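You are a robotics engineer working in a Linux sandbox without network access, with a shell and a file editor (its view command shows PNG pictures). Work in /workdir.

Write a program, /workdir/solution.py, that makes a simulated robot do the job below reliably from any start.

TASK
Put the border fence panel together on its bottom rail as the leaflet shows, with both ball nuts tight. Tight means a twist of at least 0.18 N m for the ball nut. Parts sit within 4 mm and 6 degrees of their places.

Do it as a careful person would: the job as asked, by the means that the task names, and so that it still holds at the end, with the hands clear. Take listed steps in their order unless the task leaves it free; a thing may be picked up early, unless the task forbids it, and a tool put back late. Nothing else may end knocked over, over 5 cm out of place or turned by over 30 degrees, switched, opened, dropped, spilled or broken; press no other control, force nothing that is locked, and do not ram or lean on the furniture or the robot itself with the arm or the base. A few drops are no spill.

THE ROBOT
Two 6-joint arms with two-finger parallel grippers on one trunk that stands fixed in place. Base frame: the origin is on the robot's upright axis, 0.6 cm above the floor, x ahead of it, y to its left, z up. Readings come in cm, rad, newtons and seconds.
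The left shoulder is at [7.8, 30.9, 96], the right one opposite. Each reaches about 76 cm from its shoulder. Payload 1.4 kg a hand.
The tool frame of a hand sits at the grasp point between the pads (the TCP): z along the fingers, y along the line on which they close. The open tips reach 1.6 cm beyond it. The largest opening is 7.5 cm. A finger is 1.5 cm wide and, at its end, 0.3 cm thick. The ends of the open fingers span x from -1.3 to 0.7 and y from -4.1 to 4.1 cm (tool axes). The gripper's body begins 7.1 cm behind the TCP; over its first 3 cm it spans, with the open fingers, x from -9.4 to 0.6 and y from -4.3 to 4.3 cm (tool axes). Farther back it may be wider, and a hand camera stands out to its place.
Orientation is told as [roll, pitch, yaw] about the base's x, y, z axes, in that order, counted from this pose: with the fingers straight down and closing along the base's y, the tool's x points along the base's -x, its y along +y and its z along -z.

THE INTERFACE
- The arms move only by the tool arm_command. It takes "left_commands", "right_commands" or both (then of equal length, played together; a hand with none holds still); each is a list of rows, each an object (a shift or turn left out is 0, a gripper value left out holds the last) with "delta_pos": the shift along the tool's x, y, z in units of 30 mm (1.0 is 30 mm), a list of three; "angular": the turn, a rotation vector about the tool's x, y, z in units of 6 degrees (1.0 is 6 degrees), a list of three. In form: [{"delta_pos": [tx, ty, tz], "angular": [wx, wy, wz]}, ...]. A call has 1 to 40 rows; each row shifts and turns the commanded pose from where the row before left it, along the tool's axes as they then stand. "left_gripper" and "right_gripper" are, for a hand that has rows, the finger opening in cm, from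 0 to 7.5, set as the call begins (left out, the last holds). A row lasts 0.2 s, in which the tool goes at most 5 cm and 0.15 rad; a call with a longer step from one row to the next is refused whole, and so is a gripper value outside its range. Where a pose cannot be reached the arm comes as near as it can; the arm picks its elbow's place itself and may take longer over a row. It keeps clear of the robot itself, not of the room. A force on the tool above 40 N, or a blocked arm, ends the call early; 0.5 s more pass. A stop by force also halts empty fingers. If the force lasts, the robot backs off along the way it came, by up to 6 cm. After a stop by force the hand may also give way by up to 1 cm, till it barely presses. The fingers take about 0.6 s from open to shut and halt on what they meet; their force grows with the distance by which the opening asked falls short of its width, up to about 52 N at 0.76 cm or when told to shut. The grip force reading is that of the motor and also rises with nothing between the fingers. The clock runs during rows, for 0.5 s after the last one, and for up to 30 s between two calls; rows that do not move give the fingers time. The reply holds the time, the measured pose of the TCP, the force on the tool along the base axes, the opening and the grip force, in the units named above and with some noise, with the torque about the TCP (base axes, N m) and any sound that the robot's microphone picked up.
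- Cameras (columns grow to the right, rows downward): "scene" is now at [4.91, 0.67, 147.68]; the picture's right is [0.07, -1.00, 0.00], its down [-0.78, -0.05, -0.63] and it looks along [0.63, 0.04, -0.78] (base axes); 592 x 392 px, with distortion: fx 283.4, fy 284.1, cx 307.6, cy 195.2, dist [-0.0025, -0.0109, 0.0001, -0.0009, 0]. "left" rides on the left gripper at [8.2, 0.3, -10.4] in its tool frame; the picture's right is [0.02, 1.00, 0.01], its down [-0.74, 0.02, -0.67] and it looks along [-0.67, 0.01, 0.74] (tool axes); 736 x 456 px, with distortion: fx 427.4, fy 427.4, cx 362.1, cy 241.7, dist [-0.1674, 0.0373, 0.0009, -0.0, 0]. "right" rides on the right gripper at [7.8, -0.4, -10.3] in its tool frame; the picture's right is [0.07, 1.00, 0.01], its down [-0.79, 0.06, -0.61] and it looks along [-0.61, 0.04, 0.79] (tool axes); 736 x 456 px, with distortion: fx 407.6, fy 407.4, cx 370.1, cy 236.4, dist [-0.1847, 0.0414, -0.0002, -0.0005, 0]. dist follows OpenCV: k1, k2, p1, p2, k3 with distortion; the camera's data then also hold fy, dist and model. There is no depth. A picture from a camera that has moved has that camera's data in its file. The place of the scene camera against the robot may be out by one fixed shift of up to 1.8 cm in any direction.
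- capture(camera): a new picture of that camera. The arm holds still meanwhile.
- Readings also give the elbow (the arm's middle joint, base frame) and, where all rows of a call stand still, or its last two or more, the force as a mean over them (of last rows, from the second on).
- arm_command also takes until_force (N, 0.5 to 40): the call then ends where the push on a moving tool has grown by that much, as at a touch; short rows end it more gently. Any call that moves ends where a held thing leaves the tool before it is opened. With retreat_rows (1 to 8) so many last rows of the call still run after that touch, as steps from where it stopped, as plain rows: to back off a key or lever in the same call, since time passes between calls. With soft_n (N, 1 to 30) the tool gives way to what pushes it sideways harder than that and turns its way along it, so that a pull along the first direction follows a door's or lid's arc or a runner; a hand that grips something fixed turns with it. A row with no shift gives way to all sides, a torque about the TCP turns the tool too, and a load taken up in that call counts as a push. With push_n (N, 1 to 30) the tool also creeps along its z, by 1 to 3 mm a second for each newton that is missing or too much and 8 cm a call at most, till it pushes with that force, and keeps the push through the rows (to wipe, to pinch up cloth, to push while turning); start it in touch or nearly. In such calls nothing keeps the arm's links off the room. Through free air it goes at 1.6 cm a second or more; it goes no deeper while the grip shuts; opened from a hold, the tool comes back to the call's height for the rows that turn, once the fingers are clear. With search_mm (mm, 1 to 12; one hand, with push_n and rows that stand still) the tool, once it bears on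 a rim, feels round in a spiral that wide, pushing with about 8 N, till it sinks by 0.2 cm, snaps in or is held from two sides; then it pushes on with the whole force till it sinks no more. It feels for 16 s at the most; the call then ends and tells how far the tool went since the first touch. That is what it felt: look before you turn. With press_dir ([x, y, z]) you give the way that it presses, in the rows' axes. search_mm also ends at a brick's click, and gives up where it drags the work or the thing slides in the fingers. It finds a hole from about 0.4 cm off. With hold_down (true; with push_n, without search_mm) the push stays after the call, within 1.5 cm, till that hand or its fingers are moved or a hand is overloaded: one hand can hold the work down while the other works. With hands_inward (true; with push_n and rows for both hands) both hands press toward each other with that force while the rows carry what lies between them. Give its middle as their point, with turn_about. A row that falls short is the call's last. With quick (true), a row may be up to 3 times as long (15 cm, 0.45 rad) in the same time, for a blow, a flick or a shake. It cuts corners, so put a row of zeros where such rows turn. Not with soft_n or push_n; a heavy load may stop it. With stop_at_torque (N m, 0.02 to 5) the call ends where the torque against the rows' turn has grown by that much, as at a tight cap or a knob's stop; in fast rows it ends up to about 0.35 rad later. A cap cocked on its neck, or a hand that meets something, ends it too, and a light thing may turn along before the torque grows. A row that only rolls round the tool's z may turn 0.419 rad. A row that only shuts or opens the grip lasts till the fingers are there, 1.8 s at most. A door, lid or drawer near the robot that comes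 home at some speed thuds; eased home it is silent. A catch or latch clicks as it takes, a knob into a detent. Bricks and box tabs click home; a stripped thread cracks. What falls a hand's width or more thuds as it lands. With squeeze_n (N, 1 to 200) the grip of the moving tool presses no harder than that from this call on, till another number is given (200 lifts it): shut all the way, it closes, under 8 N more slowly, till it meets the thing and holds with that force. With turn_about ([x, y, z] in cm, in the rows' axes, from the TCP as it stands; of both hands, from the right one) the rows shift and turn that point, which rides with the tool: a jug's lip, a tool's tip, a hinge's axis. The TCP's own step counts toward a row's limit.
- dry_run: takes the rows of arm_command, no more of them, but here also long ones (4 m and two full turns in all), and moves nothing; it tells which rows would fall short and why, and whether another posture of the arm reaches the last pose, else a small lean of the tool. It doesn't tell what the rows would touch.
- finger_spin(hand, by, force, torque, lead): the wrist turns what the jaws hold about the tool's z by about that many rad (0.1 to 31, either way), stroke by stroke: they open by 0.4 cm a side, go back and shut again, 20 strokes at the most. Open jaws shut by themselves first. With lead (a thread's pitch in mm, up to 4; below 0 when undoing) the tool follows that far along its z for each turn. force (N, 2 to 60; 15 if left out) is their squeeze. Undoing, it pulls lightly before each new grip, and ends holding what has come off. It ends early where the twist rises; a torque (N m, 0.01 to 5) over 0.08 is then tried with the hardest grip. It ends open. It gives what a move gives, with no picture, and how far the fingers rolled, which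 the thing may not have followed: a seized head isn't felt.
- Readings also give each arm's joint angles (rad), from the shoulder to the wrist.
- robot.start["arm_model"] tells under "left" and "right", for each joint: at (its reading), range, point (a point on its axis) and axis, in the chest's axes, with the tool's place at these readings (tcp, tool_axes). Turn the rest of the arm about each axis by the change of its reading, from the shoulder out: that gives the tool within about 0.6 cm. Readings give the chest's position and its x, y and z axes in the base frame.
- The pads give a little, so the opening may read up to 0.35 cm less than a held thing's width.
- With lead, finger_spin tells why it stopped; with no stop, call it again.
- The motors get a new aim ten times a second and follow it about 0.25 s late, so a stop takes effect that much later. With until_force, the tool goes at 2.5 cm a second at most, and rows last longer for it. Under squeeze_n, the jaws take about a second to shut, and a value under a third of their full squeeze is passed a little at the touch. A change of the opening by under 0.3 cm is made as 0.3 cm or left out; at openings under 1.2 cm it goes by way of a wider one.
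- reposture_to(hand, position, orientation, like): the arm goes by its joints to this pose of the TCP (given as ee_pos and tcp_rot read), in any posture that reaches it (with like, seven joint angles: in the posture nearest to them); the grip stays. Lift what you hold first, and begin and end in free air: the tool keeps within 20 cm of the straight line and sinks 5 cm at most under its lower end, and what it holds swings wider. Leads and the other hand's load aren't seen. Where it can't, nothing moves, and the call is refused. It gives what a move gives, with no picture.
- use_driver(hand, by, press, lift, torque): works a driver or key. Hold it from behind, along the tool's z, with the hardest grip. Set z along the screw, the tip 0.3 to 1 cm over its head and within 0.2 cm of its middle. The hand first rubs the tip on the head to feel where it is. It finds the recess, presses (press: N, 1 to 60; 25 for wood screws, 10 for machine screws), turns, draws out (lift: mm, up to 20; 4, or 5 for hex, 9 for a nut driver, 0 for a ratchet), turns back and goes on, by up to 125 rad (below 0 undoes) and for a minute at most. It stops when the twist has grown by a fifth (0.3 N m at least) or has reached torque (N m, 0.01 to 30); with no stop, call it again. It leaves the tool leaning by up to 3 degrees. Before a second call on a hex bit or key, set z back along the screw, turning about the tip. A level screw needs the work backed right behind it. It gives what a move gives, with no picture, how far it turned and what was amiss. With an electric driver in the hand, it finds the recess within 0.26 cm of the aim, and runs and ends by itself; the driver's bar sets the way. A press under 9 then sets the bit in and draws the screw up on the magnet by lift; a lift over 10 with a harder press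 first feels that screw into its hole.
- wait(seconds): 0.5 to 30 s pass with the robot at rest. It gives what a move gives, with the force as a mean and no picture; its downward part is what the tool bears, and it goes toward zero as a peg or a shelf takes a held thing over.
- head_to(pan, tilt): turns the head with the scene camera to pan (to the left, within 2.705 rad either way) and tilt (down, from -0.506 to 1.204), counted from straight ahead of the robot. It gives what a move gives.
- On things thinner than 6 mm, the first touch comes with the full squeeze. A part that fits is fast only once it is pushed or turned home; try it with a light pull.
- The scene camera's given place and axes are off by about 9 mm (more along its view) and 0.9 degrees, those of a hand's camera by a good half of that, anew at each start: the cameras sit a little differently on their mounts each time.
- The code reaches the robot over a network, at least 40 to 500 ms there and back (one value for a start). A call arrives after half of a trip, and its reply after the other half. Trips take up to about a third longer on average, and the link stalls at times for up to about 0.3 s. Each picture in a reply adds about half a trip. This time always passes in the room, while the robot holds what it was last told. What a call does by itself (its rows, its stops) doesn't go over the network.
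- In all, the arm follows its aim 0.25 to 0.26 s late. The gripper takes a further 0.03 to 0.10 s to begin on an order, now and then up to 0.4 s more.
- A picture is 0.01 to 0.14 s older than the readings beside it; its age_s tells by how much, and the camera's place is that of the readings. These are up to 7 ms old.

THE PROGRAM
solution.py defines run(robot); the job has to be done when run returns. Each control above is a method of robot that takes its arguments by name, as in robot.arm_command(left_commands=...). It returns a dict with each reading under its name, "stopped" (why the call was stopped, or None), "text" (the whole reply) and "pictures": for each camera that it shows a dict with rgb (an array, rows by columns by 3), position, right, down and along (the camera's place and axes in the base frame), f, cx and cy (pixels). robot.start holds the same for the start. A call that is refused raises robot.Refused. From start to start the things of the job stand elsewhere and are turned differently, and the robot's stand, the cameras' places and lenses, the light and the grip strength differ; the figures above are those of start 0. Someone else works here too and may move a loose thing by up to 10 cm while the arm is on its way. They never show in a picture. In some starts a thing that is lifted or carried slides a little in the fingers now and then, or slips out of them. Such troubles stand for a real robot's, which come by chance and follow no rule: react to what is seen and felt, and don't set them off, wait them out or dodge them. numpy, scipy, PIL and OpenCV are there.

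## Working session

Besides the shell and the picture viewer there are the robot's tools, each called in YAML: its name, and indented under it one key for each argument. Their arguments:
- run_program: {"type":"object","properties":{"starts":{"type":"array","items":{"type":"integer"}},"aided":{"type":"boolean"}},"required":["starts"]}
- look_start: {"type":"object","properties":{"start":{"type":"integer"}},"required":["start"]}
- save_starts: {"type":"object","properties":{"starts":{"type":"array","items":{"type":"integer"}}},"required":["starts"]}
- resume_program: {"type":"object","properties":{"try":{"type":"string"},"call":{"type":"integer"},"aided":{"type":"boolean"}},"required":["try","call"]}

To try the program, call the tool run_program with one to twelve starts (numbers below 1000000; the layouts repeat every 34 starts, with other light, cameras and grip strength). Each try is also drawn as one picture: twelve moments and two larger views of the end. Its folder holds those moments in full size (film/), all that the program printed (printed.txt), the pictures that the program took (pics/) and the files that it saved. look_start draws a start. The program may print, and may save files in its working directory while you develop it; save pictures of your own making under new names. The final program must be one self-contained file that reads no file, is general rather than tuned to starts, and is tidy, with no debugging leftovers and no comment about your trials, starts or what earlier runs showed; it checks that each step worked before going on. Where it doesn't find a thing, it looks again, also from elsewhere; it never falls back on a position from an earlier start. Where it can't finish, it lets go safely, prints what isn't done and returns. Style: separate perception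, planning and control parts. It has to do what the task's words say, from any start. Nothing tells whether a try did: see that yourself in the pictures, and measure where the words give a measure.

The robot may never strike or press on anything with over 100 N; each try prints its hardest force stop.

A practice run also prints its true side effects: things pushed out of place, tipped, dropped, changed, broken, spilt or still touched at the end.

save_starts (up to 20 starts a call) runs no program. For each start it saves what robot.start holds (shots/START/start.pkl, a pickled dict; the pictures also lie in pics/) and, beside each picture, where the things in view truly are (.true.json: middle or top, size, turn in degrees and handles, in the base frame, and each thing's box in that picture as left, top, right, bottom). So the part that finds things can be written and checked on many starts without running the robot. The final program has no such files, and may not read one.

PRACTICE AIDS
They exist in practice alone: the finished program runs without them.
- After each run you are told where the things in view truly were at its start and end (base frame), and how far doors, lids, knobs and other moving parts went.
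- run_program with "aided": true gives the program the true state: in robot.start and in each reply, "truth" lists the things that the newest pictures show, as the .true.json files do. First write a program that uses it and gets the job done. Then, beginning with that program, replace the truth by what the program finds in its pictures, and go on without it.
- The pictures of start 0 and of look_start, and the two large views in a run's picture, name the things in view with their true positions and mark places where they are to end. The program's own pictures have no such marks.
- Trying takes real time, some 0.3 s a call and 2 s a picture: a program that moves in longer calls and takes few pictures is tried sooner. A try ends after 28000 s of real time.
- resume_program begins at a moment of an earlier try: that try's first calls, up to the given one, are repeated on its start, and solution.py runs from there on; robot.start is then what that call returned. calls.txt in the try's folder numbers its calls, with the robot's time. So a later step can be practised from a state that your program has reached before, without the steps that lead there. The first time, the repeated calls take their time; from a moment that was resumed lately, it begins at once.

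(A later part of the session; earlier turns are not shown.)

```bash
cd /workdir/dev; ls src; wc -l src/*; df -h /workdir | tail -1; ls ../runs | tail -15
```

```text
10_model.py
20_outline.py
30_belief.py
40_finder.py
50_plan.py
52_moves.py
53_order.py
55_views.py
60_driver.py
65_eyes.py
70_skills.py
80_job.py
   476 src/10_model.py
   272 src/20_outline.py
   603 src/30_belief.py
   420 src/40_finder.py
   162 src/50_plan.py
   422 src/52_moves.py
   105 src/53_order.py
   154 src/55_views.py
   209 src/60_driver.py
   107 src/65_eyes.py
   399 src/70_skills.py
   215 src/80_job.py
  3544 total
/dev/vda        252G   38G   44G  47% /
056_start96
056_start97
057_start110
058_start104
058_start106
058_start107
058_start108
058_start109
058_start112
058_start114
058_start117
058_start118
058_start119
058_start120
058_start121
```

```bash
cd /workdir/dev; cat src/80_job.py
```

```text
# =============================================================================
# Control: the job
# =============================================================================

MOST_STEPS = 130
TROUBLES = (Setback, ArithmeticError, LookupError, ValueError)


class Job:
    def __init__(self, robot):
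        self.robot, self.world = robot, World()
        self.part, self.bound_for, self.tries_in_grip = None, (), 0
        self.idle_steps, self.may_skip = 0, False

    def start_afresh(self):
        """Forgets all but what the arms were last told."""
        start, former, self.world = self.robot.start, self.world.arms, World()
        for name in SIDES:
            arm = self.world.arms[name] = Arm(self.world, name, start, start["pictures"][name])
            arm.command = former.get(name, arm).command
        self.driver = Driver(self.robot, self.world)
        self.eyes = Eyes(self.robot, self.world, self.driver)
        self.hands = Hands(self.world, self.driver, self.eyes)
        self.driver.call("wait", seconds=0.5)

    def get_bearings(self):
        """Draws the arms in and aside, and finds the fixtures, turning the head if it must."""
        for arm in self.world.arms.values():
            drawn_in = np.r_[arm.joints[0], PARKED[1:]]
            self.driver.follow(arm, np.r_[np.linspace(arm.joints, drawn_in, 8), np.linspace(drawn_in, parked(arm), 14)])
        self.driver.call("wait", seconds=0.5)
        pan, tilt = self.robot.start["head pan, tilt"]
        for aside in (0.3, -0.3, 0):
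            scene = self.eyes.overview()
            if not self.world.missing(*FIXTURES):
                return scene
            self.driver.call("head_to", pan=pan + aside, tilt=tilt)
            self.world.head = None
        raise Setback("the bottom rail, the boards and the leaflet are not all to be seen")

    def calibrate(self, arm):
        """Learns the errors of an arm and its camera from views of the rail and of its own fingers."""
        world = self.world
        self.hands.park(world.other(arm))
        self.eyes.glance(arm, arm)
        for distances in ((28, 38), (20, 30), (18, 28)):
            last = unit(arm.camera.pose[:3, 3] - world.rail.centre)
            views = views_of_part(world, arm, world.rail, distances, lambda way: (way @ last < 0.88) & (way[:, 2] > 0.55))
            if self.hands.go_to_any(arm, views):
                self.eyes.glance(arm, world.rail, arm)

    def search(self, scene, most_views):
        """Looks round with the hands, and in between with the head, till the kit is complete."""
        world = self.world
        search, vain_views = Search(world, scene, world.clue), 0
        for _ in range(most_views):
            if not world.missing(*LOOSE_KINDS):
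                break
            vain_views += not world.unsure
            if vain_views % 5 == 2 or len(world.of_kind(*BARS)) < 6 and vain_views < 2:
                self.overlook()
                vain_views += 1
            arm, views = search.next_views()
            if self.hands.go_to_any(arm, views):
                self.eyes.look(arm)
                search.note_view(arm)
            else:
                self.hands.park(world.other(arm))
        world.clue = None

    def overlook(self):
        for arm in self.world.arms.values():
            self.hands.park(arm)
        return self.eyes.overview()

    def has_rail_moved(self):
        before = self.world.rail.centre
        self.overlook()
        return norm(self.world.rail.centre - before) > 0.5

    def prepare(self):
        self.start_afresh()
        scene = self.get_bearings()
        for arm in self.world.arms.values():
            self.calibrate(arm)
        if self.has_rail_moved():
            raise Setback("the bottom rail was moved while the arms took their bearings from it")
        self.attempt(functools.partial(self.search, scene, 25))
        return True

    def recover(self):
        """After a setback: lets an empty hand open, and takes the hands up from the work.
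        If a hand has missed the bottom rail, either that or the hand is not where it was thought to be."""
        part = self.world.load
        if part and self.hands.has_load(part.parent):
            self.driver.glide(part.parent, shift(z=2) @ part.parent.pose)
        elif part:
            self.world.lose(part)
            self.driver.grip(part.parent, part.kind.width + 1.5)
            self.hands.withdraw(part.parent, part.kind)
        arm, self.eyes.puzzled_arm = self.eyes.puzzled_arm, None
        if arm and not self.has_rail_moved():
            arm.foot.loosen(FOOT_SPREAD)
            self.calibrate(arm)

    def take_stock(self):
        """Looks for what has been moved or lost, and notes what has been found in its seat."""
        world = self.world
        self.eyes.overview()
        if world.clue is not None:
            self.search(self.overlook(), 12)
        for part, seat in itertools.product(world.parts, open_seats(world)):
            if part.is_loose and part.kind is seat.kind and part.certainty == SURE and seat.misfit(part) < 0.8:
                part.seat = seat
                part.ride_on(world.rail)

    def look_again(self):
        """With no move in sight: searches for what is missing, and gives what is wanted next a new look and a new chance."""
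        world = self.world
        self.search(self.overlook(), 15)
        for part in world.of_kind(*(seat.kind for seat in ready_steps(world)[0])):
            if part.is_loose and part in world.parts:
                part.setbacks = min(part.setbacks, MOST_SETBACKS / 2)
                self.hands.inspect(part, world.nearest_arm(part.centre), anew=True)

    def carry_out(self, move):
        log('MOVE' + ' SHOVE' * move.is_shove, move.part.kind.name, move.arm.name, move.part.centre, 'cost %.1f' % move.cost, 'hold', move.hold[:3, 3], 'tilt %.0f' % (np.arccos(-move.hold[2, 2]) / DEG), 'open %.1f' % move.opening, move.target.seat.x if move.target.seat else move.target.pose[:3, 3])
        self.part, self.bound_for = move.part, move.seats
        self.tries_in_grip = (self.tries_in_grip + 1) * move.part.is_held
        move.part.setbacks += 0.25 * (not move.target.seat)
        if move.part.is_held:
            self.hands.put(move)
        elif move.is_shove:
            self.hands.shove(move)
        else:
            self.hands.pick(move)

    def move_for_load(self):
        """A small part that will not go on is put down, to be taken in a new grip."""
        world, part = self.world, self.world.load
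        needs_new_grip = part.kind in SMALL_KINDS and self.tries_in_grip >= 2
        seats = [seat for seat in self.bound_for if is_ready(world, seat) and part.setbacks < MOST_SETBACKS]
        return needs_new_grip and MovePlanner(world, part).plan([]) or seat_or_put_aside(world, seats, part)

    def step(self):
        """Does what is due next. Tells whether anything is left that can be done."""
        world, self.part = self.world, None
        if world.load:
            move = self.move_for_load()
        else:
            self.take_stock()
            self.part = next(iter(slack_nuts(world)), None)
            if self.part and self.part.setbacks < MOST_SETBACKS:
                self.hands.tighten(self.part)
                return True
            if not open_seats(world):
                return not self.passes_inspection()
            self.may_skip |= self.idle_steps > 1
            move = next_move(world, self.may_skip)
        self.idle_steps = 0 if move else self.idle_steps + 1
        if move:
            self.carry_out(move)
        elif not world.load:
            self.look_again()
        return self.idle_steps < 4

    def passes_inspection(self):
        """Looks at the finished panel with both hands. Tells whether every part is still in its seat."""
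        for arm in self.world.arms.values():
            self.hands.park(self.world.other(arm))
            if self.hands.go_to_any(arm, views_of_part(self.world, arm, self.world.of_kind(TOP_RAIL)[0], (26, 40))):
                self.eyes.look(arm)
        return not open_seats(self.world)

    def attempt(self, action):
        """Gives what the action gives, or None after a setback, from which it recovers."""
        try:
            return action()
        except TROUBLES as setback:
            print(f"Setback: {setback}.")
            log('SETBACK', setback if isinstance(setback, Setback) else __import__('traceback').format_exc())
            if self.part:
                self.part.setbacks += 1
            with contextlib.suppress(*TROUBLES):
                self.recover()
        return None

    def work(self):
        if any(self.attempt(self.prepare) for _ in range(3)):
            for _ in range(MOST_STEPS):
                if self.attempt(self.step) is False:
                    break

    def stand_clear(self):
        """Puts down what is still held, and takes the arms away."""
        if self.world.load:
            self.attempt(functools.partial(self.hands.give_up_load, self.world.load.parent))
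        for arm in 2 * list(self.world.arms.values()):
            self.attempt(functools.partial(self.hands.park, arm))

    def report(self):
        undone = [f"the {seat.kind.name} at {seat.x:+.0f} cm is not in place" for seat in open_seats(self.world)]
        undone += [f"the ball nut at {nut.seat.x:+.0f} cm is not tight" for nut in slack_nuts(self.world)]
        print(f"Not done: {'; '.join(undone)}." if undone else "The panel is together and both ball nuts are tight.")


def run(robot):
    job = Job(robot)
    try:
        job.work()
    finally:
        job.stand_clear()
        job.report()
```

```bash
cd /workdir/runs/058_start107; grep -E "MOVE|SETBACK|PUT|PANEL|!!|PRACTICE" log.txt | cut -c1-190 | head -90
```

```text
[62 197] MOVE picket shoe left [49.55 48.25 75.28] cost 0.0 hold [ 0.   -0.48  1.87] tilt 22 open 4.4 -8.4
[75 224] MOVE picket shoe left [49.26 48.07 78.59] cost 0.0 hold [ 0.   -0.49  1.88] tilt 21 open 3.9 -8.4
[87 245] PUT picket shoe (-8.4, np.float64(0.33)) true [-8.37  0.05  4.44] yaw 0 tilt 0 | believed [-8.42 -0.02  4.55] yaw 0.2 lean 0.1
[88 245] MOVE picket shoe left [33.32 29.11 76.2 ] cost 0.0 hold [-0.   -0.34  1.88] tilt 15 open 4.4 -2.8
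[98 262] MOVE picket shoe left [33.11 29.09 79.64] cost 0.0 hold [ 0.01 -0.22  1.94] tilt 15 open 3.9 -2.8
[108 277] PUT picket shoe (-2.8, np.float64(0.31)) true [-2.77  0.12  4.44] yaw 0 tilt 0 | believed [-2.77  0.02  4.54] yaw -0.2 lean 0.3
[109 277] MOVE picket shoe left [59.68 10.96 75.28] cost 0.0 hold [ 0.71 -0.    1.8 ] tilt 34 open 4.4 2.8
[121 293] MOVE picket shoe left [59.48 10.88 78.56] cost 0.0 hold [ 0.57 -0.    1.79] tilt 34 open 3.8 2.8
[137 319] PUT picket shoe (2.8, np.float64(0.25)) true [2.96 0.01 4.44] yaw -1 tilt 0 | believed [ 2.86 -0.05  4.5 ] yaw -0.8 lean 0.2
[138 319] MOVE picket shoe right [60.02  4.72 75.28] cost 0.1 hold [ 0.92 -0.    1.65] tilt 46 open 4.4 8.4
[150 342] MOVE picket shoe right [60.    4.53 78.49] cost 0.0 hold [1.06 0.01 1.63] tilt 46 open 3.9 8.4
[162 365] PUT picket shoe (8.4, np.float64(0.15)) true [8.45 0.07 4.44] yaw 0 tilt 0 | believed [ 8.43 -0.02  4.48] yaw -0.5 lean 0.6
[163 365] MOVE plain picket left [57.46 33.88 85.14] cost 0.0 hold [-0.   -0.26 14.18] tilt 40 open 2.8 -8.4
[173 387] MOVE plain picket left [57.52 33.93 93.01] cost 0.0 hold [-0.   -0.07 14.31] tilt 41 open 2.3 -8.4
[175 395] !! PRACTICE DROP plain picket [50.6  25.34 96.61]
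[176 397] !! arm_command None heard: thud
[178 402] SETBACK the plain picket is not in the fingers
[201 470] MOVE plain picket left [53.05 17.17 85.06] cost 0.0 hold [-0.   -0.26 14.17] tilt 40 open 2.8 -8.4
[211 488] MOVE plain picket left [52.95 17.2  92.2 ] cost 0.0 hold [ 0.01 -0.11 14.17] tilt 41 open 2.3 -8.4
[226 510] PUT plain picket (-8.4, np.float64(0.37)) true [-8.35 -0.05 10.9 ] yaw 0 tilt 0 | believed [-8.41 -0.1  10.9 ] yaw -0.0 lean 0.1
[227 510] MOVE twisted picket left [55.96 28.31 86.03] cost 0.0 hold [-0.   -0.19 17.  ] tilt 28 open 2.8 -2.8
[240 533] MOVE twisted picket left [55.76 28.38 93.06] cost 0.0 hold [ 0.   -0.11 16.84] tilt 29 open 2.3 -2.8
[260 573] PUT twisted picket (-2.8, np.float64(0.68)) true [-2.76  0.02 11.91] yaw 0 tilt 0 | believed [-2.79  0.01 11.74] yaw -1.4 lean 0.1
[261 573] MOVE twisted picket left [54.47 22.72 86.02] cost 0.0 hold [-0.   -0.22 16.97] tilt 34 open 2.8 2.8
[275 595] MOVE twisted picket left [54.33 22.79 93.35] cost 0.0 hold [ 0.   -0.24 16.88] tilt 34 open 2.4 2.8
[294 633] PUT twisted picket (2.8, np.float64(0.53)) true [ 2.86 -0.01 11.91] yaw 0 tilt 0 | believed [ 2.77 -0.14 12.08] yaw 0.4 lean 0.2
[295 633] MOVE plain picket left [59.83 26.38 77.86] cost 1.9 hold [ 0.34  0.   18.24] tilt 58 open 2.8 [30.   36.   74.44]
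[309 659] MOVE plain picket left [60.02 26.82 85.14] cost 1.6 hold [ 0.14 -0.   18.31] tilt 57 open 2.4 [38.   53.   74.44]
[319 677] PUT plain picket None true [-55.71  -9.77   9.79] yaw -17 tilt 180 | believed [-55.79  -9.8    9.79] yaw -17.0 lean 0.0
[320 677] MOVE plain picket left [37.82 52.85 84.14] cost 0.4 hold [ 0.26  0.   14.18] tilt 40 open 2.8 8.4
[331 700] MOVE plain picket left [37.58 53.   91.28] cost 0.3 hold [ 0.13 -0.   14.17] tilt 40 open 2.4 8.4
[355 744] PUT plain picket (8.4, np.float64(2.17)) true [ 8.47 -0.03 10.9 ] yaw -1 tilt 180 | believed [ 8.4  -0.82 11.35] yaw -1.9 lean 0.9
[359 747] MOVE end post left [45.05 24.12 84.31] cost 0.0 hold [-0.   -0.26 13.19] tilt 40 open 3.6 -14.0
[371 769] MOVE end post left [44.92 24.2  91.56] cost 0.0 hold [-0.   -0.25 13.19] tilt 41 open 3.1 -14.0
[386 795] PUT end post (-14.0, np.float64(0.29)) true [-13.98   0.07  10.2 ] yaw 0 tilt 0 | believed [-14.02  -0.02  10.21] yaw -0.4 lean 0.5
[387 795] MOVE end post left [47.06 31.79 84.29] cost 2.7 hold [-0.   -0.29 13.16] tilt 46 open 3.6 14.0
[397 814] MOVE end post left [46.98 31.92 91.59] cost 2.9 hold [-0.   -0.33 13.12] tilt 47 open 3.1 14.0
[399 824] !! PRACTICE DROP end post [50.07 24.44 92.68]
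[400 825] !! arm_command None heard: thud
[402 833] SETBACK the end post is not in the fingers
```

```bash
cd /workdir/dev; cat src/70_skills.py
```

```text
# =============================================================================
# Control: skills
# =============================================================================

PARKED = np.array([0.9, -0.45, 0.15, 1.1, 0, 0])
ROUGH = (0.25, 0.25, 0.3, 0.03, 0.03, 0.03)
GRASPING = (0.13, 0.13, 0.13, 0.02, 0.02, 0.03)
MATING = (0.1, 0.1, 0.35, 0.02, 0.02, 0.035)
PLACING = (0.07, 0.07, 0.12, 0.03, 0.03, 0.025)
SLIP = (0.12, 0.01, 0.12, 0.004, 0.03, 0.004)
SETTLING = (0.1, 0.1, 0.2, 0.02, 0.02, 0.03)
NUDGE = (0.15, 0.15, 0.003, 0.0003, 0.0003, 0.01)
FULL_SQUEEZE, NUT_SQUEEZE = 200, 40
FIRM_TWIST = 0.25
SAME_WAY = np.cos(18 * DEG)


def parked(arm):
    return PARKED * (SIDES[arm.name], 1, 1, 1, 1, 1)


def first_in_reach(arm, tools, room=0.05):
    """The index of the first of these poses that leaves the joints this room, or else of that which leaves most."""
    return arm.joint_room(arm.solve(tools)).clip(max=room).argmax()


class Hands:
    """What the two arms can do with a part."""

    def __init__(self, world, driver, eyes):
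        self.world, self.driver, self.eyes = world, driver, eyes

    def park(self, arm):
        if np.abs(parked(arm) - arm.joints).max() > 0.05:
            self.driver.travel(arm, parked(arm))

    def go(self, arm, joints, opening=None):
        """Travels to the joint angles, sending the other arm away if that is in the way."""
        other = self.world.other(arm)
        if np.isfinite(joints).all():
            (centres, radii), (others, sizes) = arm.spheres(joints, arm.opening), other.spheres(other.joints, other.opening)
            if (cdist(centres, others) - radii[:, None] - sizes).min() < 9:
                self.park(other)
        try:
            self.driver.travel(arm, joints, opening)
        except Setback:
            self.park(other)
            self.driver.travel(arm, joints, opening)

    def go_to_any(self, arm, views):
        """Takes the hand, wide open unless it holds something, to the first of the view points that it can get to."""
        for joints in views[:3]:
            with contextlib.suppress(Setback):
                self.driver.travel(arm, joints, None if arm.load else FULL_OPENING)
                return True
        return False

    def inspect(self, part, arm, anew=False):
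        """Looks at a part, from new view points if asked or if need be. Tells whether it is where it is thought to be."""
        for looker in (None, arm, self.world.other(arm))[anew:]:
            if not looker or self.go_to_any(looker, views_of_part(self.world, looker, part, (18, 34))):
                if self.eyes.look(looker or arm, part)[part]:
                    return True
            if part not in self.world.parts:
                return False
        self.world.lose(part)
        return False

    def has_load(self, arm):
        width = arm.load.kind.width * self.world.size
        return 0.6 * width < arm.opening < 1.45 * width

    def check_grip(self, arm):
        if not self.has_load(arm):
            raise Setback(f"the {arm.load.kind.name} is not in the fingers")
        if arm.opening < arm.load.clamped_at - 0.12:
            self.world.clamp(arm, arm.load)

    def is_known(self, part, arm):
        """Whether earlier views and the things round a part tell well enough where it is from the hand."""
        return part in self.world.parts and np.trace(self.world.doubt(part, arm, part.centre)) < 0.25 ** 2

    def look_at(self, arm, part, *bases):
        """Tells whether a part is seen, or None if it is out of view. A small part must not have turned over."""
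        axis = part.pose[:3, Z]
        seen = self.eyes.look(arm, *bases, part)[part]
        if part.kind in SMALL_KINDS and part.pose[:3, Z] @ axis < SAME_WAY:
            raise Setback(f"the {part.kind.name} points another way")
        return seen

    def reach_for(self, arm, part, hold, opening):
        """Brings the open fingers round a part."""
        driver = self.driver
        for _ in range(3):
            expected = part.centre
            self.go(arm, arm.solve(standoff(part.kind, part.pose @ hold)), opening)
            seen = self.look_at(arm, part)
            if not (seen or seen is None and self.is_known(part, arm)):
                if part in self.world.parts:
                    self.inspect(part, arm)
                raise Setback(f"the {part.kind.name} is not to be seen where it was")
            if norm(part.centre - expected) < 0.8:
                break
        grasp = part.pose @ hold
        driver.settle(arm, standoff(part.kind, grasp), arm.pose[:3, 3], ROUGH, 3)
        driver.glide(arm, grasp)
        if driver.settle(arm, grasp, apply(arm.pose, (0, 0, 1)), GRASPING, 4) > 5:
            driver.glide(arm, standoff(part.kind, grasp))
            part.upset(0.5)
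            raise Setback(f"the fingers do not get round the {part.kind.name}")

    def pick(self, move):
        arm, part, driver = move.arm, move.part, self.driver
        self.reach_for(arm, part, move.hold, move.opening)
        source = Station(part.pose, lift_of(part.kind))
        driver.grip(arm, 0, squeeze_n=FULL_SQUEEZE)
        driver.relax(arm)
        self.world.seize(arm, part)
        self.check_grip(arm)
        if not self.lift(arm, source.rise):
            self.let_go(arm, source, move.opening)
            raise Setback(f"the {part.kind.name} does not come up")
        self.check_grip(arm)
        part.loosen(SLIP, arm.pose)
        if not self.recognise_load(arm):
            driver.glide(arm, source.pose @ move.hold, 0.25, free=False, until_force=14)
            self.let_go(arm, source, move.opening)
            self.inspect(part, arm, anew=True)
            raise Setback(f"the {part.kind.name} does not sit in the fingers as it should")

    def recognise_load(self, arm):
        """Tells whether the load is seen in the fingers. In doubt, the other hand has the last word."""
        part, axis, helper = arm.load, arm.load.pose[:3, Z], self.world.other(arm)
        seen = self.eyes.look(arm, part)[part]
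        is_doubtful = seen is False or part.pose[:3, Z] @ axis < SAME_WAY
        if is_doubtful and self.go_to_any(helper, views_of_part(self.world, helper, part, (18, 40))):
            return self.eyes.look(helper, part)[part] or seen
        return seen is not False

    def lift(self, arm, rise):
        """Raises the load, by stages if it comes out of a hole in which it may jam. Tells whether it came."""
        start, heights = arm.pose, [rise]
        if arm.load.kind in BARS:
            rises = rise + np.array([2.4, 1.2, 0])
            heights = [1.8, rises[first_in_reach(arm, shift(z=rises) @ start)]]
        for height in heights:
            self.driver.glide(arm, shift(z=height) @ start, free=height >= rise)
            if arm.pose[2, 3] - start[2, 3] < 0.85 * height - 1.1:
                self.driver.glide(arm, start, free=False)
                return False
        return True

    def shove(self, move):
        """Slides a part along the bench, with the fingertips behind it."""
        arm, part, driver = move.arm, move.part, self.driver
        run = np.r_[(move.target.pose - part.pose)[:2, 3], 0]
        self.reach_for(arm, part, move.hold, move.opening)
        if norm(part.point() + run - move.target.pose[:3, 3]) > 1:
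            raise Setback(f"the {part.kind.name} has been moved")
        end = shift(*run) @ part.pose @ move.hold
        reaches = np.arange(-norm(run), 2 * RAKE_GAP + 0.3, 0.35)
        tools = shift(*np.outer(unit(run), np.r_[reaches[0], reaches]) - 0.3 * UP[:, None]) @ end
        driver.press(arm, tools, apply(arm.pose, (0, 0, FINGERTIP)), -1.5 * UP)
        part.local = inverse(part.parent.pose) @ shift(*run) @ part.pose
        part.upset(0.8)
        driver.glide(arm, end)
        driver.glide(arm, standoff(part.kind, end))
        if not self.inspect(part, arm):
            raise Setback(f"the {part.kind.name} did not come along")

    def aim(self, mates, axes, height):
        """The tool pose that holds the carried part, with these axes against the rail, so high above where it mates."""
        part = mates[0].part
        place = pose((self.world.rail.pose @ axes)[:3, :3])
        points, targets = np.array([mate.point for mate in mates]), np.array([mate.there for mate in mates])
        if len(mates) > 1:
            run = targets[-1] - targets[0]
            place = turn(Z, wrap(np.arctan2(run[1], run[0]) - heading(place), np.pi)) @ place
        place[:3, 3] = targets.mean(axis=0) + height * UP - apply(place, points.mean(axis=0) * self.world.size)
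        return place @ inverse(part.local)

    def watch(self, watcher, bases):
        """Looks at the load and at what it goes onto. Tells whether the load may be where it is thought to be."""
        seen = self.look_at(watcher, self.world.load, *bases)
        if not set(bases) <= set(self.world.parts):
            raise Setback("a fitted part has left its place")
        return seen is not False

    def confirm(self, arm, mates, limit):
        """Looks at the mates, with the other hand too if need be, till their gaps are well known."""
        bases = [mate.base for mate in mates]
        helper, watcher, is_seen = self.world.other(arm), arm, self.watch(arm, bases)
        if self.world.has_close_view(helper, mates[0].here + 0.5 * UP, [arm.load]):
            watcher, is_seen = helper, self.watch(helper, bases)
        for _ in range(1 + len(mates)):
            worst = max(mates, key=lambda mate: mate.doubt)
            if is_seen and worst.doubt < limit or not self.go_to_any(helper, views_of_mate(self.world, helper, worst)):
                break
            watcher, is_seen = helper, self.watch(helper, bases)
        return watcher, bases

    def engage(self, arm, mates, axes):
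        """Lowers the load till its mates have entered each other.
        A bar that is pressed deep into its hole swings in the fingers, and so seems to stand a little beside it."""
        driver, part = self.driver, arm.load
        span = max(abs(mate.point[0]) for mate in mates)
        tolerances = np.minimum(MATING, (1, 1, 1, 1, 1, 0.12 / (span + 1)))
        is_watched, (entry, play) = part.kind not in BARS, (0.1, 0.45) if part.kind is NUT else (0.4, 0.9)

        def middle():
            return np.mean([mate.here for mate in mates], axis=0)

        def is_in():
            self.check_grip(arm)
            if is_watched:
                part.loosen(SLIP, arm.pose)
                self.watch(watcher, bases)
            gaps = np.array([mate.here - mate.there for mate in mates])
            log('   depth', *gaps, (arm.command - arm.joints - driver.trails[arm].lead(arm.joints, 0)) * 1e3)
            depth = -gaps[:, Z].max()
            return depth > entry and norm(gaps[:, :2]).max() < play + np.clip(depth - 1, 0, 0.6) * (part.kind in BARS)

        for attempt in range(4):
            if attempt or is_watched or mates[0].doubt > 0.13:
                driver.glide(arm, self.aim(mates, axes, 0.9))
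                watcher, bases = self.confirm(arm, mates, 0.1 / (1 + attempt))
                log('doubt', mates[0].doubt, rel_truth(part))
            if attempt and part.kind in (PLAIN, TWISTED) and norm((middle() - mates[0].there)[:2]) > 1.5:
                raise Setback(f"the {part.kind.name} has missed its shoe")
            if part.kind is POST:
                diagonal = self.world.rail.pose[:3, :2] @ (np.sign(mates[0].base_point[0]), -(-1) ** attempt) / 2 ** 0.5
                tools = corner_first(self.aim(mates, axes, 0), mates[0].there, diagonal)
                driver.glide(arm, tools[0])
                driver.settle(arm, tools[0], middle(), tolerances, 5)
                driver.press(arm, tools, middle(), np.outer(np.arange(len(tools)) > 6, 1.5 * diagonal)
                             - np.outer(np.arange(len(tools)) > 2, 2 * UP))
            else:
                driver.settle(arm, self.aim(mates, axes, 0.6), middle(), tolerances, 5)
                driver.glide(arm, self.aim(mates, axes, -0.7), 0.3, free=False)
            if is_in():
                return
            tool = self.aim(mates, axes, -0.4)
            driver.press(arm, spiral(tool, middle(), 0.35, 0.3 / (span + 6)), middle(), -2.5 * UP)
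            if is_in():
                return
            part.loosen(SLIP, arm.pose)
            self.world.rail.loosen(NUDGE)
        raise Setback(f"the {part.kind.name} does not go in")

    def let_go(self, arm, station, opening):
        part = arm.load
        self.driver.relax(arm)
        part.seat = station.seat
        part.ride_on(self.world.rail if part.seat else self.world.table)
        self.driver.grip(arm, max(opening, arm.opening + 1.0))
        if part.kind is SHOE or not part.seat:
            part.come_to_rest(station.pose)
        part.loosen(SETTLING)
        if part.seat:
            self.world.rail.loosen(NUDGE)
        self.withdraw(arm, part.kind)

    def withdraw(self, arm, kind):
        """Takes the open fingers off a part by the usual way or, where the joints do not allow that, straight up or back."""
        usual = standoff(kind, arm.pose)
        ways = np.array([usual, shift(z=3.5) @ arm.pose, arm.pose @ shift(z=-3.5), between(arm.pose, usual, 0.5)])
        self.driver.glide(arm, ways[first_in_reach(arm, ways, -0.005)], 1.0)

    def bring(self, arm, tool):
        self.go(arm, arm.solve(tool))
        self.check_grip(arm)
        arm.load.loosen(SLIP, arm.pose)

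    def set_down(self, arm, station):
        driver, part = self.driver, arm.load

        def tool(height):
            return shift(z=height) @ station.pose @ inverse(part.local)

        self.bring(arm, tool(station.rise))
        self.look_at(arm, part)
        driver.glide(arm, tool(0.6))
        driver.settle(arm, tool(0.5), part.centre, (0.4, 0.4, 0.25, 0.02, 0.02, 0.08), 4)
        driver.press(arm, tool(np.linspace(0.4, -0.1, 5)), part.centre, -0.5 * UP)

    def give_up_load(self, arm):
        """Puts the load aside or, if there is no room for that, lowers it onto whatever is below."""
        move = MovePlanner(self.world, arm.load).plan([])
        if move:
            self.set_down(arm, move.target)
        else:
            way = arm.solve(shift(z=-np.arange(0, arm.load.centre[Z] - self.world.bench, 0.5)) @ arm.pose)
            self.driver.follow(arm, way[np.logical_and.accumulate(arm.joint_room(way) > -0.02)], free=False, until_force=8)
        self.let_go(arm, Station(arm.load.pose, 0), 0)

    def hover_over_hole(self, arm, mates, axes):
        """Holds a shoe just over its hole."""
        for _ in range(3):
            self.driver.glide(arm, self.aim(mates, axes, 0.8))
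            self.confirm(arm, mates, 0.08)
            if self.driver.settle(arm, self.aim(mates, axes, 0.15), mates[0].here, PLACING) < 2.5:
                return
            arm.load.upset(0.5)
            arm.upset(0.5)
        raise Setback("the picket shoe does not come over its hole")

    def fit(self, arm, station):
        """Takes the load to its seat."""
        driver, part, seat = self.driver, arm.load, station.seat
        stages = stages_of(self.world, part, seat, station.pose)
        axes = inverse(self.world.rail.pose) @ station.pose
        heights = (4.0, 3.3) * (part.kind in BARS) + (2.5, 2.1, 1.7, 1.3)
        approaches = np.array([self.aim(stages[0], axes, height) for height in heights])
        self.bring(arm, approaches[first_in_reach(arm, approaches)])
        part.haunts.append(station.pose)
        if seat.kind in BARS:
            self.confirm(arm, stages[0], 0.1)
        if seat.kind is SHOE:
            self.hover_over_hole(arm, stages[0], axes)
            return
        for mates in stages:
            self.engage(arm, mates, axes)
        if seat.kind is NUT:
            self.park(self.world.other(arm))
            driver.press(arm, swung(arm.pose, part.point(), UP, FIRST_TURNS), part.point(), -2 * UP)
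        else:
            depth = self.world.on_rail(seat.x, seat.z)[2, 3] - mates[0].there[2]
            driver.glide(arm, self.aim(mates, axes, depth - 0.3), 0.4, free=False)

    def put(self, move):
        arm, part, seat = move.arm, move.part, move.target.seat
        if seat:
            self.fit(arm, move.target)
        else:
            self.set_down(arm, move.target)
        self.check_grip(arm)
        self.let_go(arm, move.target, move.opening)
        if not self.inspect(part, arm):
            raise Setback(f"the {part.kind.name} is not where it was put")
        log('PUT', part.kind.name, seat and (seat.x, round(seat.misfit(part), 2)), rel_truth(part))
        if seat and seat.misfit(part) > 1 and self.inspect(part, self.world.other(arm), anew=True) and seat.misfit(part) > 1:
            part.seat = None
            raise Setback(f"the {part.kind.name} does not sit right")
        part.setbacks *= not seat

    def turn_nut(self, nut, stroke, sense, rows):
        """Makes one stroke, clockwise for a sense of 1, and feels after so many rows whether the nut stands firm.
        Gives the twist (N m) that it met at the end."""
        driver, arm, turned = self.driver, stroke.arm, 0
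        way = arm.solve(shift(*nut.point(z=BALL_HEIGHT)) @ stroke.tools[::sense])
        way = way[arm.joint_room(way) > 0]
        if len(way) < 3 or not driver.follow(arm, way[norm(way - arm.joints).argmin()::-1]):
            raise Setback("the hand cannot swing round the ball nut")
        driver.grip(arm, 0, squeeze_n=NUT_SQUEEZE)
        for piece in np.array_split(way, len(way) // rows + 1):
            is_holding = arm.opening > 0.8 * NUT.width * nut.size and driver.follow(arm, piece, free=False)
            if not is_holding or sense * arm.moment[Z] > FIRM_TWIST + 0.1:
                break
            turned += STROKE_STEP * len(piece)
        strained = arm.moment[Z]
        driver.grip(arm, STROKE_OPENING)
        nut.correct([0, 0, -sense * THREAD_LEAD * turned, 0, 0, 0])
        nut.loosen([0.05, 0.05, 0.05, 0.01, 0.01, 0])
        log('   stroke %.2f' % turned, strained, arm.moment[Z], 'h %.2f' % nut.seat.height_of(nut), rel_truth(nut))
        return sense * (strained - arm.moment[Z])

    def tighten(self, nut):
        """Runs a nut down its stud till it stands firm twice, with a twist well over the one asked for."""
        stroke, twists, firm = plan_stroke(self.world, nut), [], 0
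        if not stroke:
            raise Setback("no hand can turn the ball nut")
        arm, heights = stroke.arm, [nut.seat.height_of(nut)]
        per_round = int(20 / (STROKE_STEP * len(stroke.tools))) + 1
        self.park(self.world.other(arm))
        self.reach_for(arm, nut, inverse(nut.pose) @ shift(*nut.point(z=BALL_HEIGHT)) @ stroke.entry, STROKE_OPENING)
        while firm < 2 and (len(heights) <= per_round or heights[-1] < heights[-1 - per_round] - 0.1):
            rows = 3 if firm or heights[-1] < 0.1 else 7 if heights[-1] < 0.35 else MOST_ROWS
            twists.append(self.turn_nut(nut, stroke, 1, rows))
            firm = sum(twist > FIRM_TWIST for twist in twists[-3:])
            self.eyes.glance(arm, self.world.rail, *self.world.of_kind(TOP_RAIL), nut)
            heights.append(nut.seat.height_of(nut))
        nut.is_tight = firm == 2 and heights[-1] < 0.3
        if firm == 2 and not nut.is_tight:
            for _ in heights:
                self.turn_nut(nut, stroke, -1, MOST_ROWS)
            nut.seat = None
        self.leave_nut(arm, nut, stroke)
        if not nut.is_tight:
            self.inspect(nut, arm)
            raise Setback("the ball nut does not come tight")

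    def leave_nut(self, arm, nut, stroke):
        ball = shift(*nut.point(z=BALL_HEIGHT))
        way = arm.solve(ball @ stroke.tools)
        first, last = (np.nanargmin(norm(way - joints)) for joints in (arm.joints, arm.solve(ball @ stroke.entry)))
        self.driver.follow(arm, way[np.linspace(first, last, abs(first - last) + 1).astype(int)])
        self.withdraw(arm, NUT)
```

```bash
cd /workdir/dev; cat src/65_eyes.py src/53_order.py
```

```text
# A nut's ball fits fairly well wherever its neck points.
LEAST_MERITS = {NUT: 0.64, BOTTOM_RAIL: 0.62}


class Eyes:
    """Takes pictures and brings what they show into the world."""

    def __init__(self, robot, world, driver):
        self.robot, self.world, self.driver = robot, world, driver
        self.puzzled_arm = None

    def capture(self, name):
        return Picture(self.robot.capture(camera=name)["pictures"][name])

    def picture_by(self, arm):
        """A picture by a hand at rest, with the panel's place brought up to date."""
        self.driver.rest(arm)
        picture = self.capture(arm.name)
        if not self.world.follow_panel(picture, arm.camera) and self.follow_fixtures(self.capture("scene")):
            self.world.follow_panel(picture, arm.camera)
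        return picture

    def glance(self, arm, *things):
        """Measures these things with a hand's camera, and heeds nothing else."""
        picture = self.picture_by(arm)
        for thing in things:
            self.world.measure(picture, arm.camera, thing, 0.62)

    def look(self, arm, *wanted):
        """Measures the wanted things, and the near ones, with a hand's camera.

        Tells for each whether it was seen, or None if it was out of view.
        """
        world, picture, fits, seen = self.world, self.picture_by(arm), {}, {}
        near = [part for part in world.parts if norm(part.centre - arm.camera.pose[:3, 3]) < CLOSE_VIEW
                and part.certainty and part.kind not in (LEAFLET, BOARD)]
        for thing in dict.fromkeys([world.rail, *wanted, *near]):
            least = LEAST_MERITS.get(thing.kind, 0.5) if thing in wanted else 0.68
            fit = world.measure(picture, arm.camera, thing, least, thing in wanted)
            if thing in world.of_kind(BOTTOM_RAIL, RACK) and fit and fit.merit < 0.6 and fit.shown > 0.3:
                if self.follow_fixtures(self.capture("scene")):
                    fit = world.measure(picture, arm.camera, thing, least)
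                if thing is world.rail and fit and fit.merit < 0.45:
                    self.puzzled_arm = arm
                    raise Setback("the bottom rail is not to be seen where it was")
            fits[thing], seen[thing] = fit, fit and bool(fit.merit >= least)
            if seen[thing] and thing.is_held and thing.kind in BARS:
                self.follow_slide(picture, arm.camera, thing)
        doubtful = []
        for part in near:
            fit = fits[part]
            if fit and part.kind in LOOSE_KINDS and not part.is_held and fit.shown > 0.55:
                if fit.merit > 0.68:
                    part.note_sighting(arm.camera)
                elif part.certainty == SEEN:
                    part.certainty, seen[part] = SUSPECT, False
                elif not seen[part] and part in wanted and part.kind is NUT and part.is_loose:
                    part.certainty, world.clue = SUSPECT, part.centre
                    part.setbacks += 1
                elif not seen[part] and not part.is_locked:
                    doubtful.append(part)
        if doubtful or world.unsure or world.missing(*LOOSE_KINDS):
            finder = Finder(world, picture, arm.camera, [part for part in world.unsure if not seen.get(part)])
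            finder.trace_boards(0.8)
            self.drop_gone(finder, doubtful)
            finder.find_parts()
        return seen

    def follow_slide(self, picture, camera, bar):
        """A bar that has slid down in the fingers still fits along its sides; only its foot tells."""
        slide = self.world.slide_of(picture, camera, bar)
        if slide > 0.45:
            bar.correct([0, 0, -slide, 0, 0, 0])
            bar.loosen([0.1, 0.1, 0.4, 0.005, 0.005, 0.02])
            self.world.measure(picture, camera, bar)

    def drop_gone(self, finder, doubtful):
        for part in doubtful:
            if finder.is_gone(part):
                self.world.lose(part)

    def follow_fixtures(self, scene):
        """Tells whether someone has moved the bottom rail or a board, and notes where to."""
        world, moves = self.world, [0]
        for fixture in world.of_kind(BOTTOM_RAIL, RACK, BOARD):
            fit, before = world.match(scene, world.head, fixture), fixture.centre
            if fit and fit.merit < (0.7 if fixture is world.rail else 0.55 * (fit.shown > 0.6)):
                riders = [part for part in world.parts if part.parent is fixture]
                Finder(world, scene, world.head, [fixture, *riders]).find_again(fixture, riders)
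                moves.append(norm(fixture.centre - before))
        return max(moves) > 0.3

    def overview(self):
        """Looks over the whole bench with the head's camera, for what has been moved or is not yet found."""
        world, scene = self.world, self.capture("scene")
        if world.head is None:
            world.head = Frame(world, scene.told_pose, [1.1, 1.1, 1.3, 0.01, 0.01, 0.01])
        self.follow_fixtures(scene)
        finder = Finder(world, scene, world.head)
        finder.find_fixtures()
        if not world.missing(*FIXTURES):
            fits = {part: world.match(scene, world.head, part) for part in world.parts if part.is_loose and part.certainty}
            self.drop_gone(finder, [part for part, fit in fits.items() if not fit or fit.merit < 0.5])
            finder.find_parts()
        return scene


# =============================================================================
# Planning: what to do next
# =============================================================================

MOST_SETBACKS = 7


def open_seats(world):
    taken = [part.seat for part in world.parts]
    return [seat for step in LEAFLET_STEPS for seat in step if seat not in taken]


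def slack_nuts(world):
    return [nut for nut in world.of_kind(NUT) if nut.seat and not nut.is_tight]


def is_ready(world, seat):
    """Whether all is in place that cannot be fitted after this seat is filled."""
    waiting = open_seats(world)
    if seat.kind is POST:
        return not any(other.kind is SHOE and abs(other.x - seat.x) < 6 for other in waiting)
    if seat.kind in (SHOE, *BARS):
        return seat is next(other for other in waiting if other.x == seat.x)
    return waiting[0].kind is seat.kind


def plan_for(world, seats, parts):
    """The best move of one of the parts toward one of the seats."""
    planners = [MovePlanner(world, part) for part in parts if any(part.kind is seat.kind for seat in seats)]
    for direct_only, seat in itertools.product((True, False), seats):
        move = cheapest(planner.plan(seat.stations(world), direct_only) for planner in planners if planner.kind is seat.kind)
        if move and (move.cost < EASY_MOVE or not direct_only):
            move.seats = seats
            return move
    return None


def ready_steps(world):
    """The leaflet's steps, each cut down to the seats that can be filled now."""
    steps = [[seat for seat in step if seat in open_seats(world) and is_ready(world, seat)] for step in LEAFLET_STEPS]
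    return [seats for seats in steps if seats]


def seat_or_put_aside(world, seats, part):
    return plan_for(world, seats, [part]) or MovePlanner(world, part).plan([])


def clear_the_way(world, wanted, loose, cost):
    """A move that puts aside something which keeps the hands from a wanted part, or makes its move cost so much."""
    for part in wanted if cost > HARD_GRASP else []:
        hindered = min(MovePlanner(world, part).grasp_cost, cost)
        near = [other for other in loose if other.kind not in (part.kind, PLAIN, TWISTED) and hindered > HARD_GRASP - 1
                and norm((other.centre - part.centre)[:2]) < (35 if other.kind is POST else 18)]
        for blockers in [*itertools.combinations(near, 1), *itertools.combinations(near, 2)][:8]:
            planner = MovePlanner(world, part, blockers)
            if planner.grasp_cost < hindered - 2.5 or (np.isinf(hindered) and planner.by_shoving()):
                move = cheapest(MovePlanner(world, blocker).plan([]) for blocker in blockers)
                if move:
                    return move
    return None


def bring_forward(world, loose):
    """A move that rescues a small part which the panel is going to shut in."""
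    panel = [seat for seat in open_seats(world) if seat.kind not in SMALL_KINDS]
    gone = [part for part in loose if part.kind not in SMALL_KINDS]
    for part in loose:
        if part.kind in (NUT, FINIAL) and part.setbacks < MOST_SETBACKS / 2:
            later = MovePlanner(world, part, gone, panel).grasp_cost
            if later > EASY_MOVE and later > MovePlanner(world, part, gone).grasp_cost + 1 or later == np.inf:
                move = MovePlanner(world, part).plan([])
                if move:
                    return move
    return None


def move_for_step(world, seats, loose):
    wanted = [part for part in loose if any(part.kind is seat.kind for seat in seats)]
    move = plan_for(world, seats, wanted)
    return clear_the_way(world, wanted, loose, move.cost if move else np.inf) or move


def choose_foot(world, picket):
    """Of a fallen picket, that end counts as its foot which makes it easier to fit."""
    stations, costs = [each for seat in open_seats(world) if seat.kind is picket.kind for each in seat.stations(world)], []
    for _ in range(2):
        picket.swap_ends()
        costs.append(getattr(MovePlanner(world, picket).plan(stations), "cost", np.inf))
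    if costs[0] < costs[1]:
        picket.swap_ends()


def next_move(world, may_skip):
    """The next move for an empty hand, or None. A later step of the leaflet is taken up only if skipping is allowed."""
    loose = [part for part in world.parts if part.is_loose and part.certainty == SURE and part.setbacks < MOST_SETBACKS]
    for part in loose:
        if part.kind in (PLAIN, TWISTED) and lean(part.pose) > 1:
            choose_foot(world, part)
    steps = ready_steps(world)
    move = cheapest(seat_or_put_aside(world, steps[0], part) for part in loose if world.is_on_panel(part.centre))
    for seats in steps[:None if may_skip else 1]:
        move = move or (seats[0].kind in BARS and bring_forward(world, loose)) or move_for_step(world, seats, loose)
    return move
```

```bash
cd /workdir/runs/058_start107; awk -F'[][ ]' '$2>=331 && $2<=360' log.txt | cut -c1-220 | head -70; cat printed.txt | tail -5
```

```text
[331 700] pic 78 left d0.02/0.16 bo:0.91/1 pl:0.93/2 po:0.93/3
[331 700] CHECKPOINT  real 1096s
[331 700] MOVE plain picket left [37.58 53.   91.28] cost 0.3 hold [ 0.13 -0.   14.17] tilt 40 open 2.4 8.4
[335 713] pic 79 left d0.01/0.15 !bo:0.74/71 pl:0.92/0 pu:0.98/1 tw:0.84/2 tw:0.89/5 fi:0.96/1
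[338 719] pic 80 right d0.06/0.14 bo:0.93/1 !sh:0.41/7 pl:0.96/1 pu:0.96/3 !tw:0.68/6 fi:0.95/0
[341 724] pic 81 right d0.07/0.14 bo:0.97/2 !sh:0.28/9 pl:0.98/0 tw:0.87/2 sh:0.95/1 fi:0.94/2
[345 730]    settle 4 1.18 [-0.29 -0.61  0.91] -> [ 0.11 -0.04  0.08] F [-0.5 -0.3 -5. ]
[346 732]    depth [-0.1   0.06 -0.73] [ -1.49 -17.63  14.56 -13.67  -6.97   1.59]
[348 733] doubt 0.04808135195654722 true [ 8.47 -0.03 12.82] yaw -1 tilt 180 | believed [ 8.43  0.   14.18] yaw -0.1 lean 0.1
[348 733]    settle 0 0.67 [ 0.01  0.01 -0.23] -> [ 0.01  0.01 -0.23] F [ 4.2 -7.6 -0.5]
[348 733] pic 82 left d0.03/0.12 !bo:0.91/4 pl:0.86/3 pu:0.97/1 tw:0.92/1 tw:0.90/2 fi:0.93/1 fi:0.99/0
[349 736]    depth [-0.01 -0.01 -0.67] [-1.37 -9.62  0.34 -1.47 -9.44 -7.3 ]
[355 744] PUT plain picket (8.4, np.float64(2.17)) true [ 8.47 -0.03 10.9 ] yaw -1 tilt 180 | believed [ 8.4  -0.82 11.35] yaw -1.9 lean 0.9
[355 744] pic 83 left d0.07/0.26 !bo:0.80/29 pl:0.98/7 pu:0.94/16 tw:0.80/6 tw:0.93/8 pl:0.94/2 fi:0.97/1 fi:0.99/1
[358 747] pic 84 right d0.09/0.19 bo:0.95/5 pl:0.91/8 tw:0.85/3 tw:0.93/1 !sh:0.64/1 pl:0.95/0 !sh:0.64/1 !sh:0.09/0 fi:0.97/3
[358 747] CHECKPOINT  real 1170s
[359 747] MOVE end post left [45.05 24.12 84.31] cost 0.0 hold [-0.   -0.26 13.19] tilt 40 open 3.6 -14.0
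[359 747] pic 85 scene  !bo:0.96/2 !ba:0.51/5 !bo:0.91/3 !pu:0.88/12 !po:0.54/1 !po:0.44/0 !fi:0.89/1 !nu:0.86/1 !nu:0.97/0 !fi:0.90/0 !fi:0.91/1
Setback: the plain picket is not in the fingers.
Setback: the end post is not in the fingers.
Not done: the end post at +14 cm is not in place; the punched top rail at +0 cm is not in place; the ball nut at -14 cm is not in place; the ball nut at +14 cm is not in place; the bud finial at -8 cm is not in place; the bud finial at +8 cm is not in place; the bud finial at -3 cm is not in place; the bud finial at +3 cm is not in place.
```

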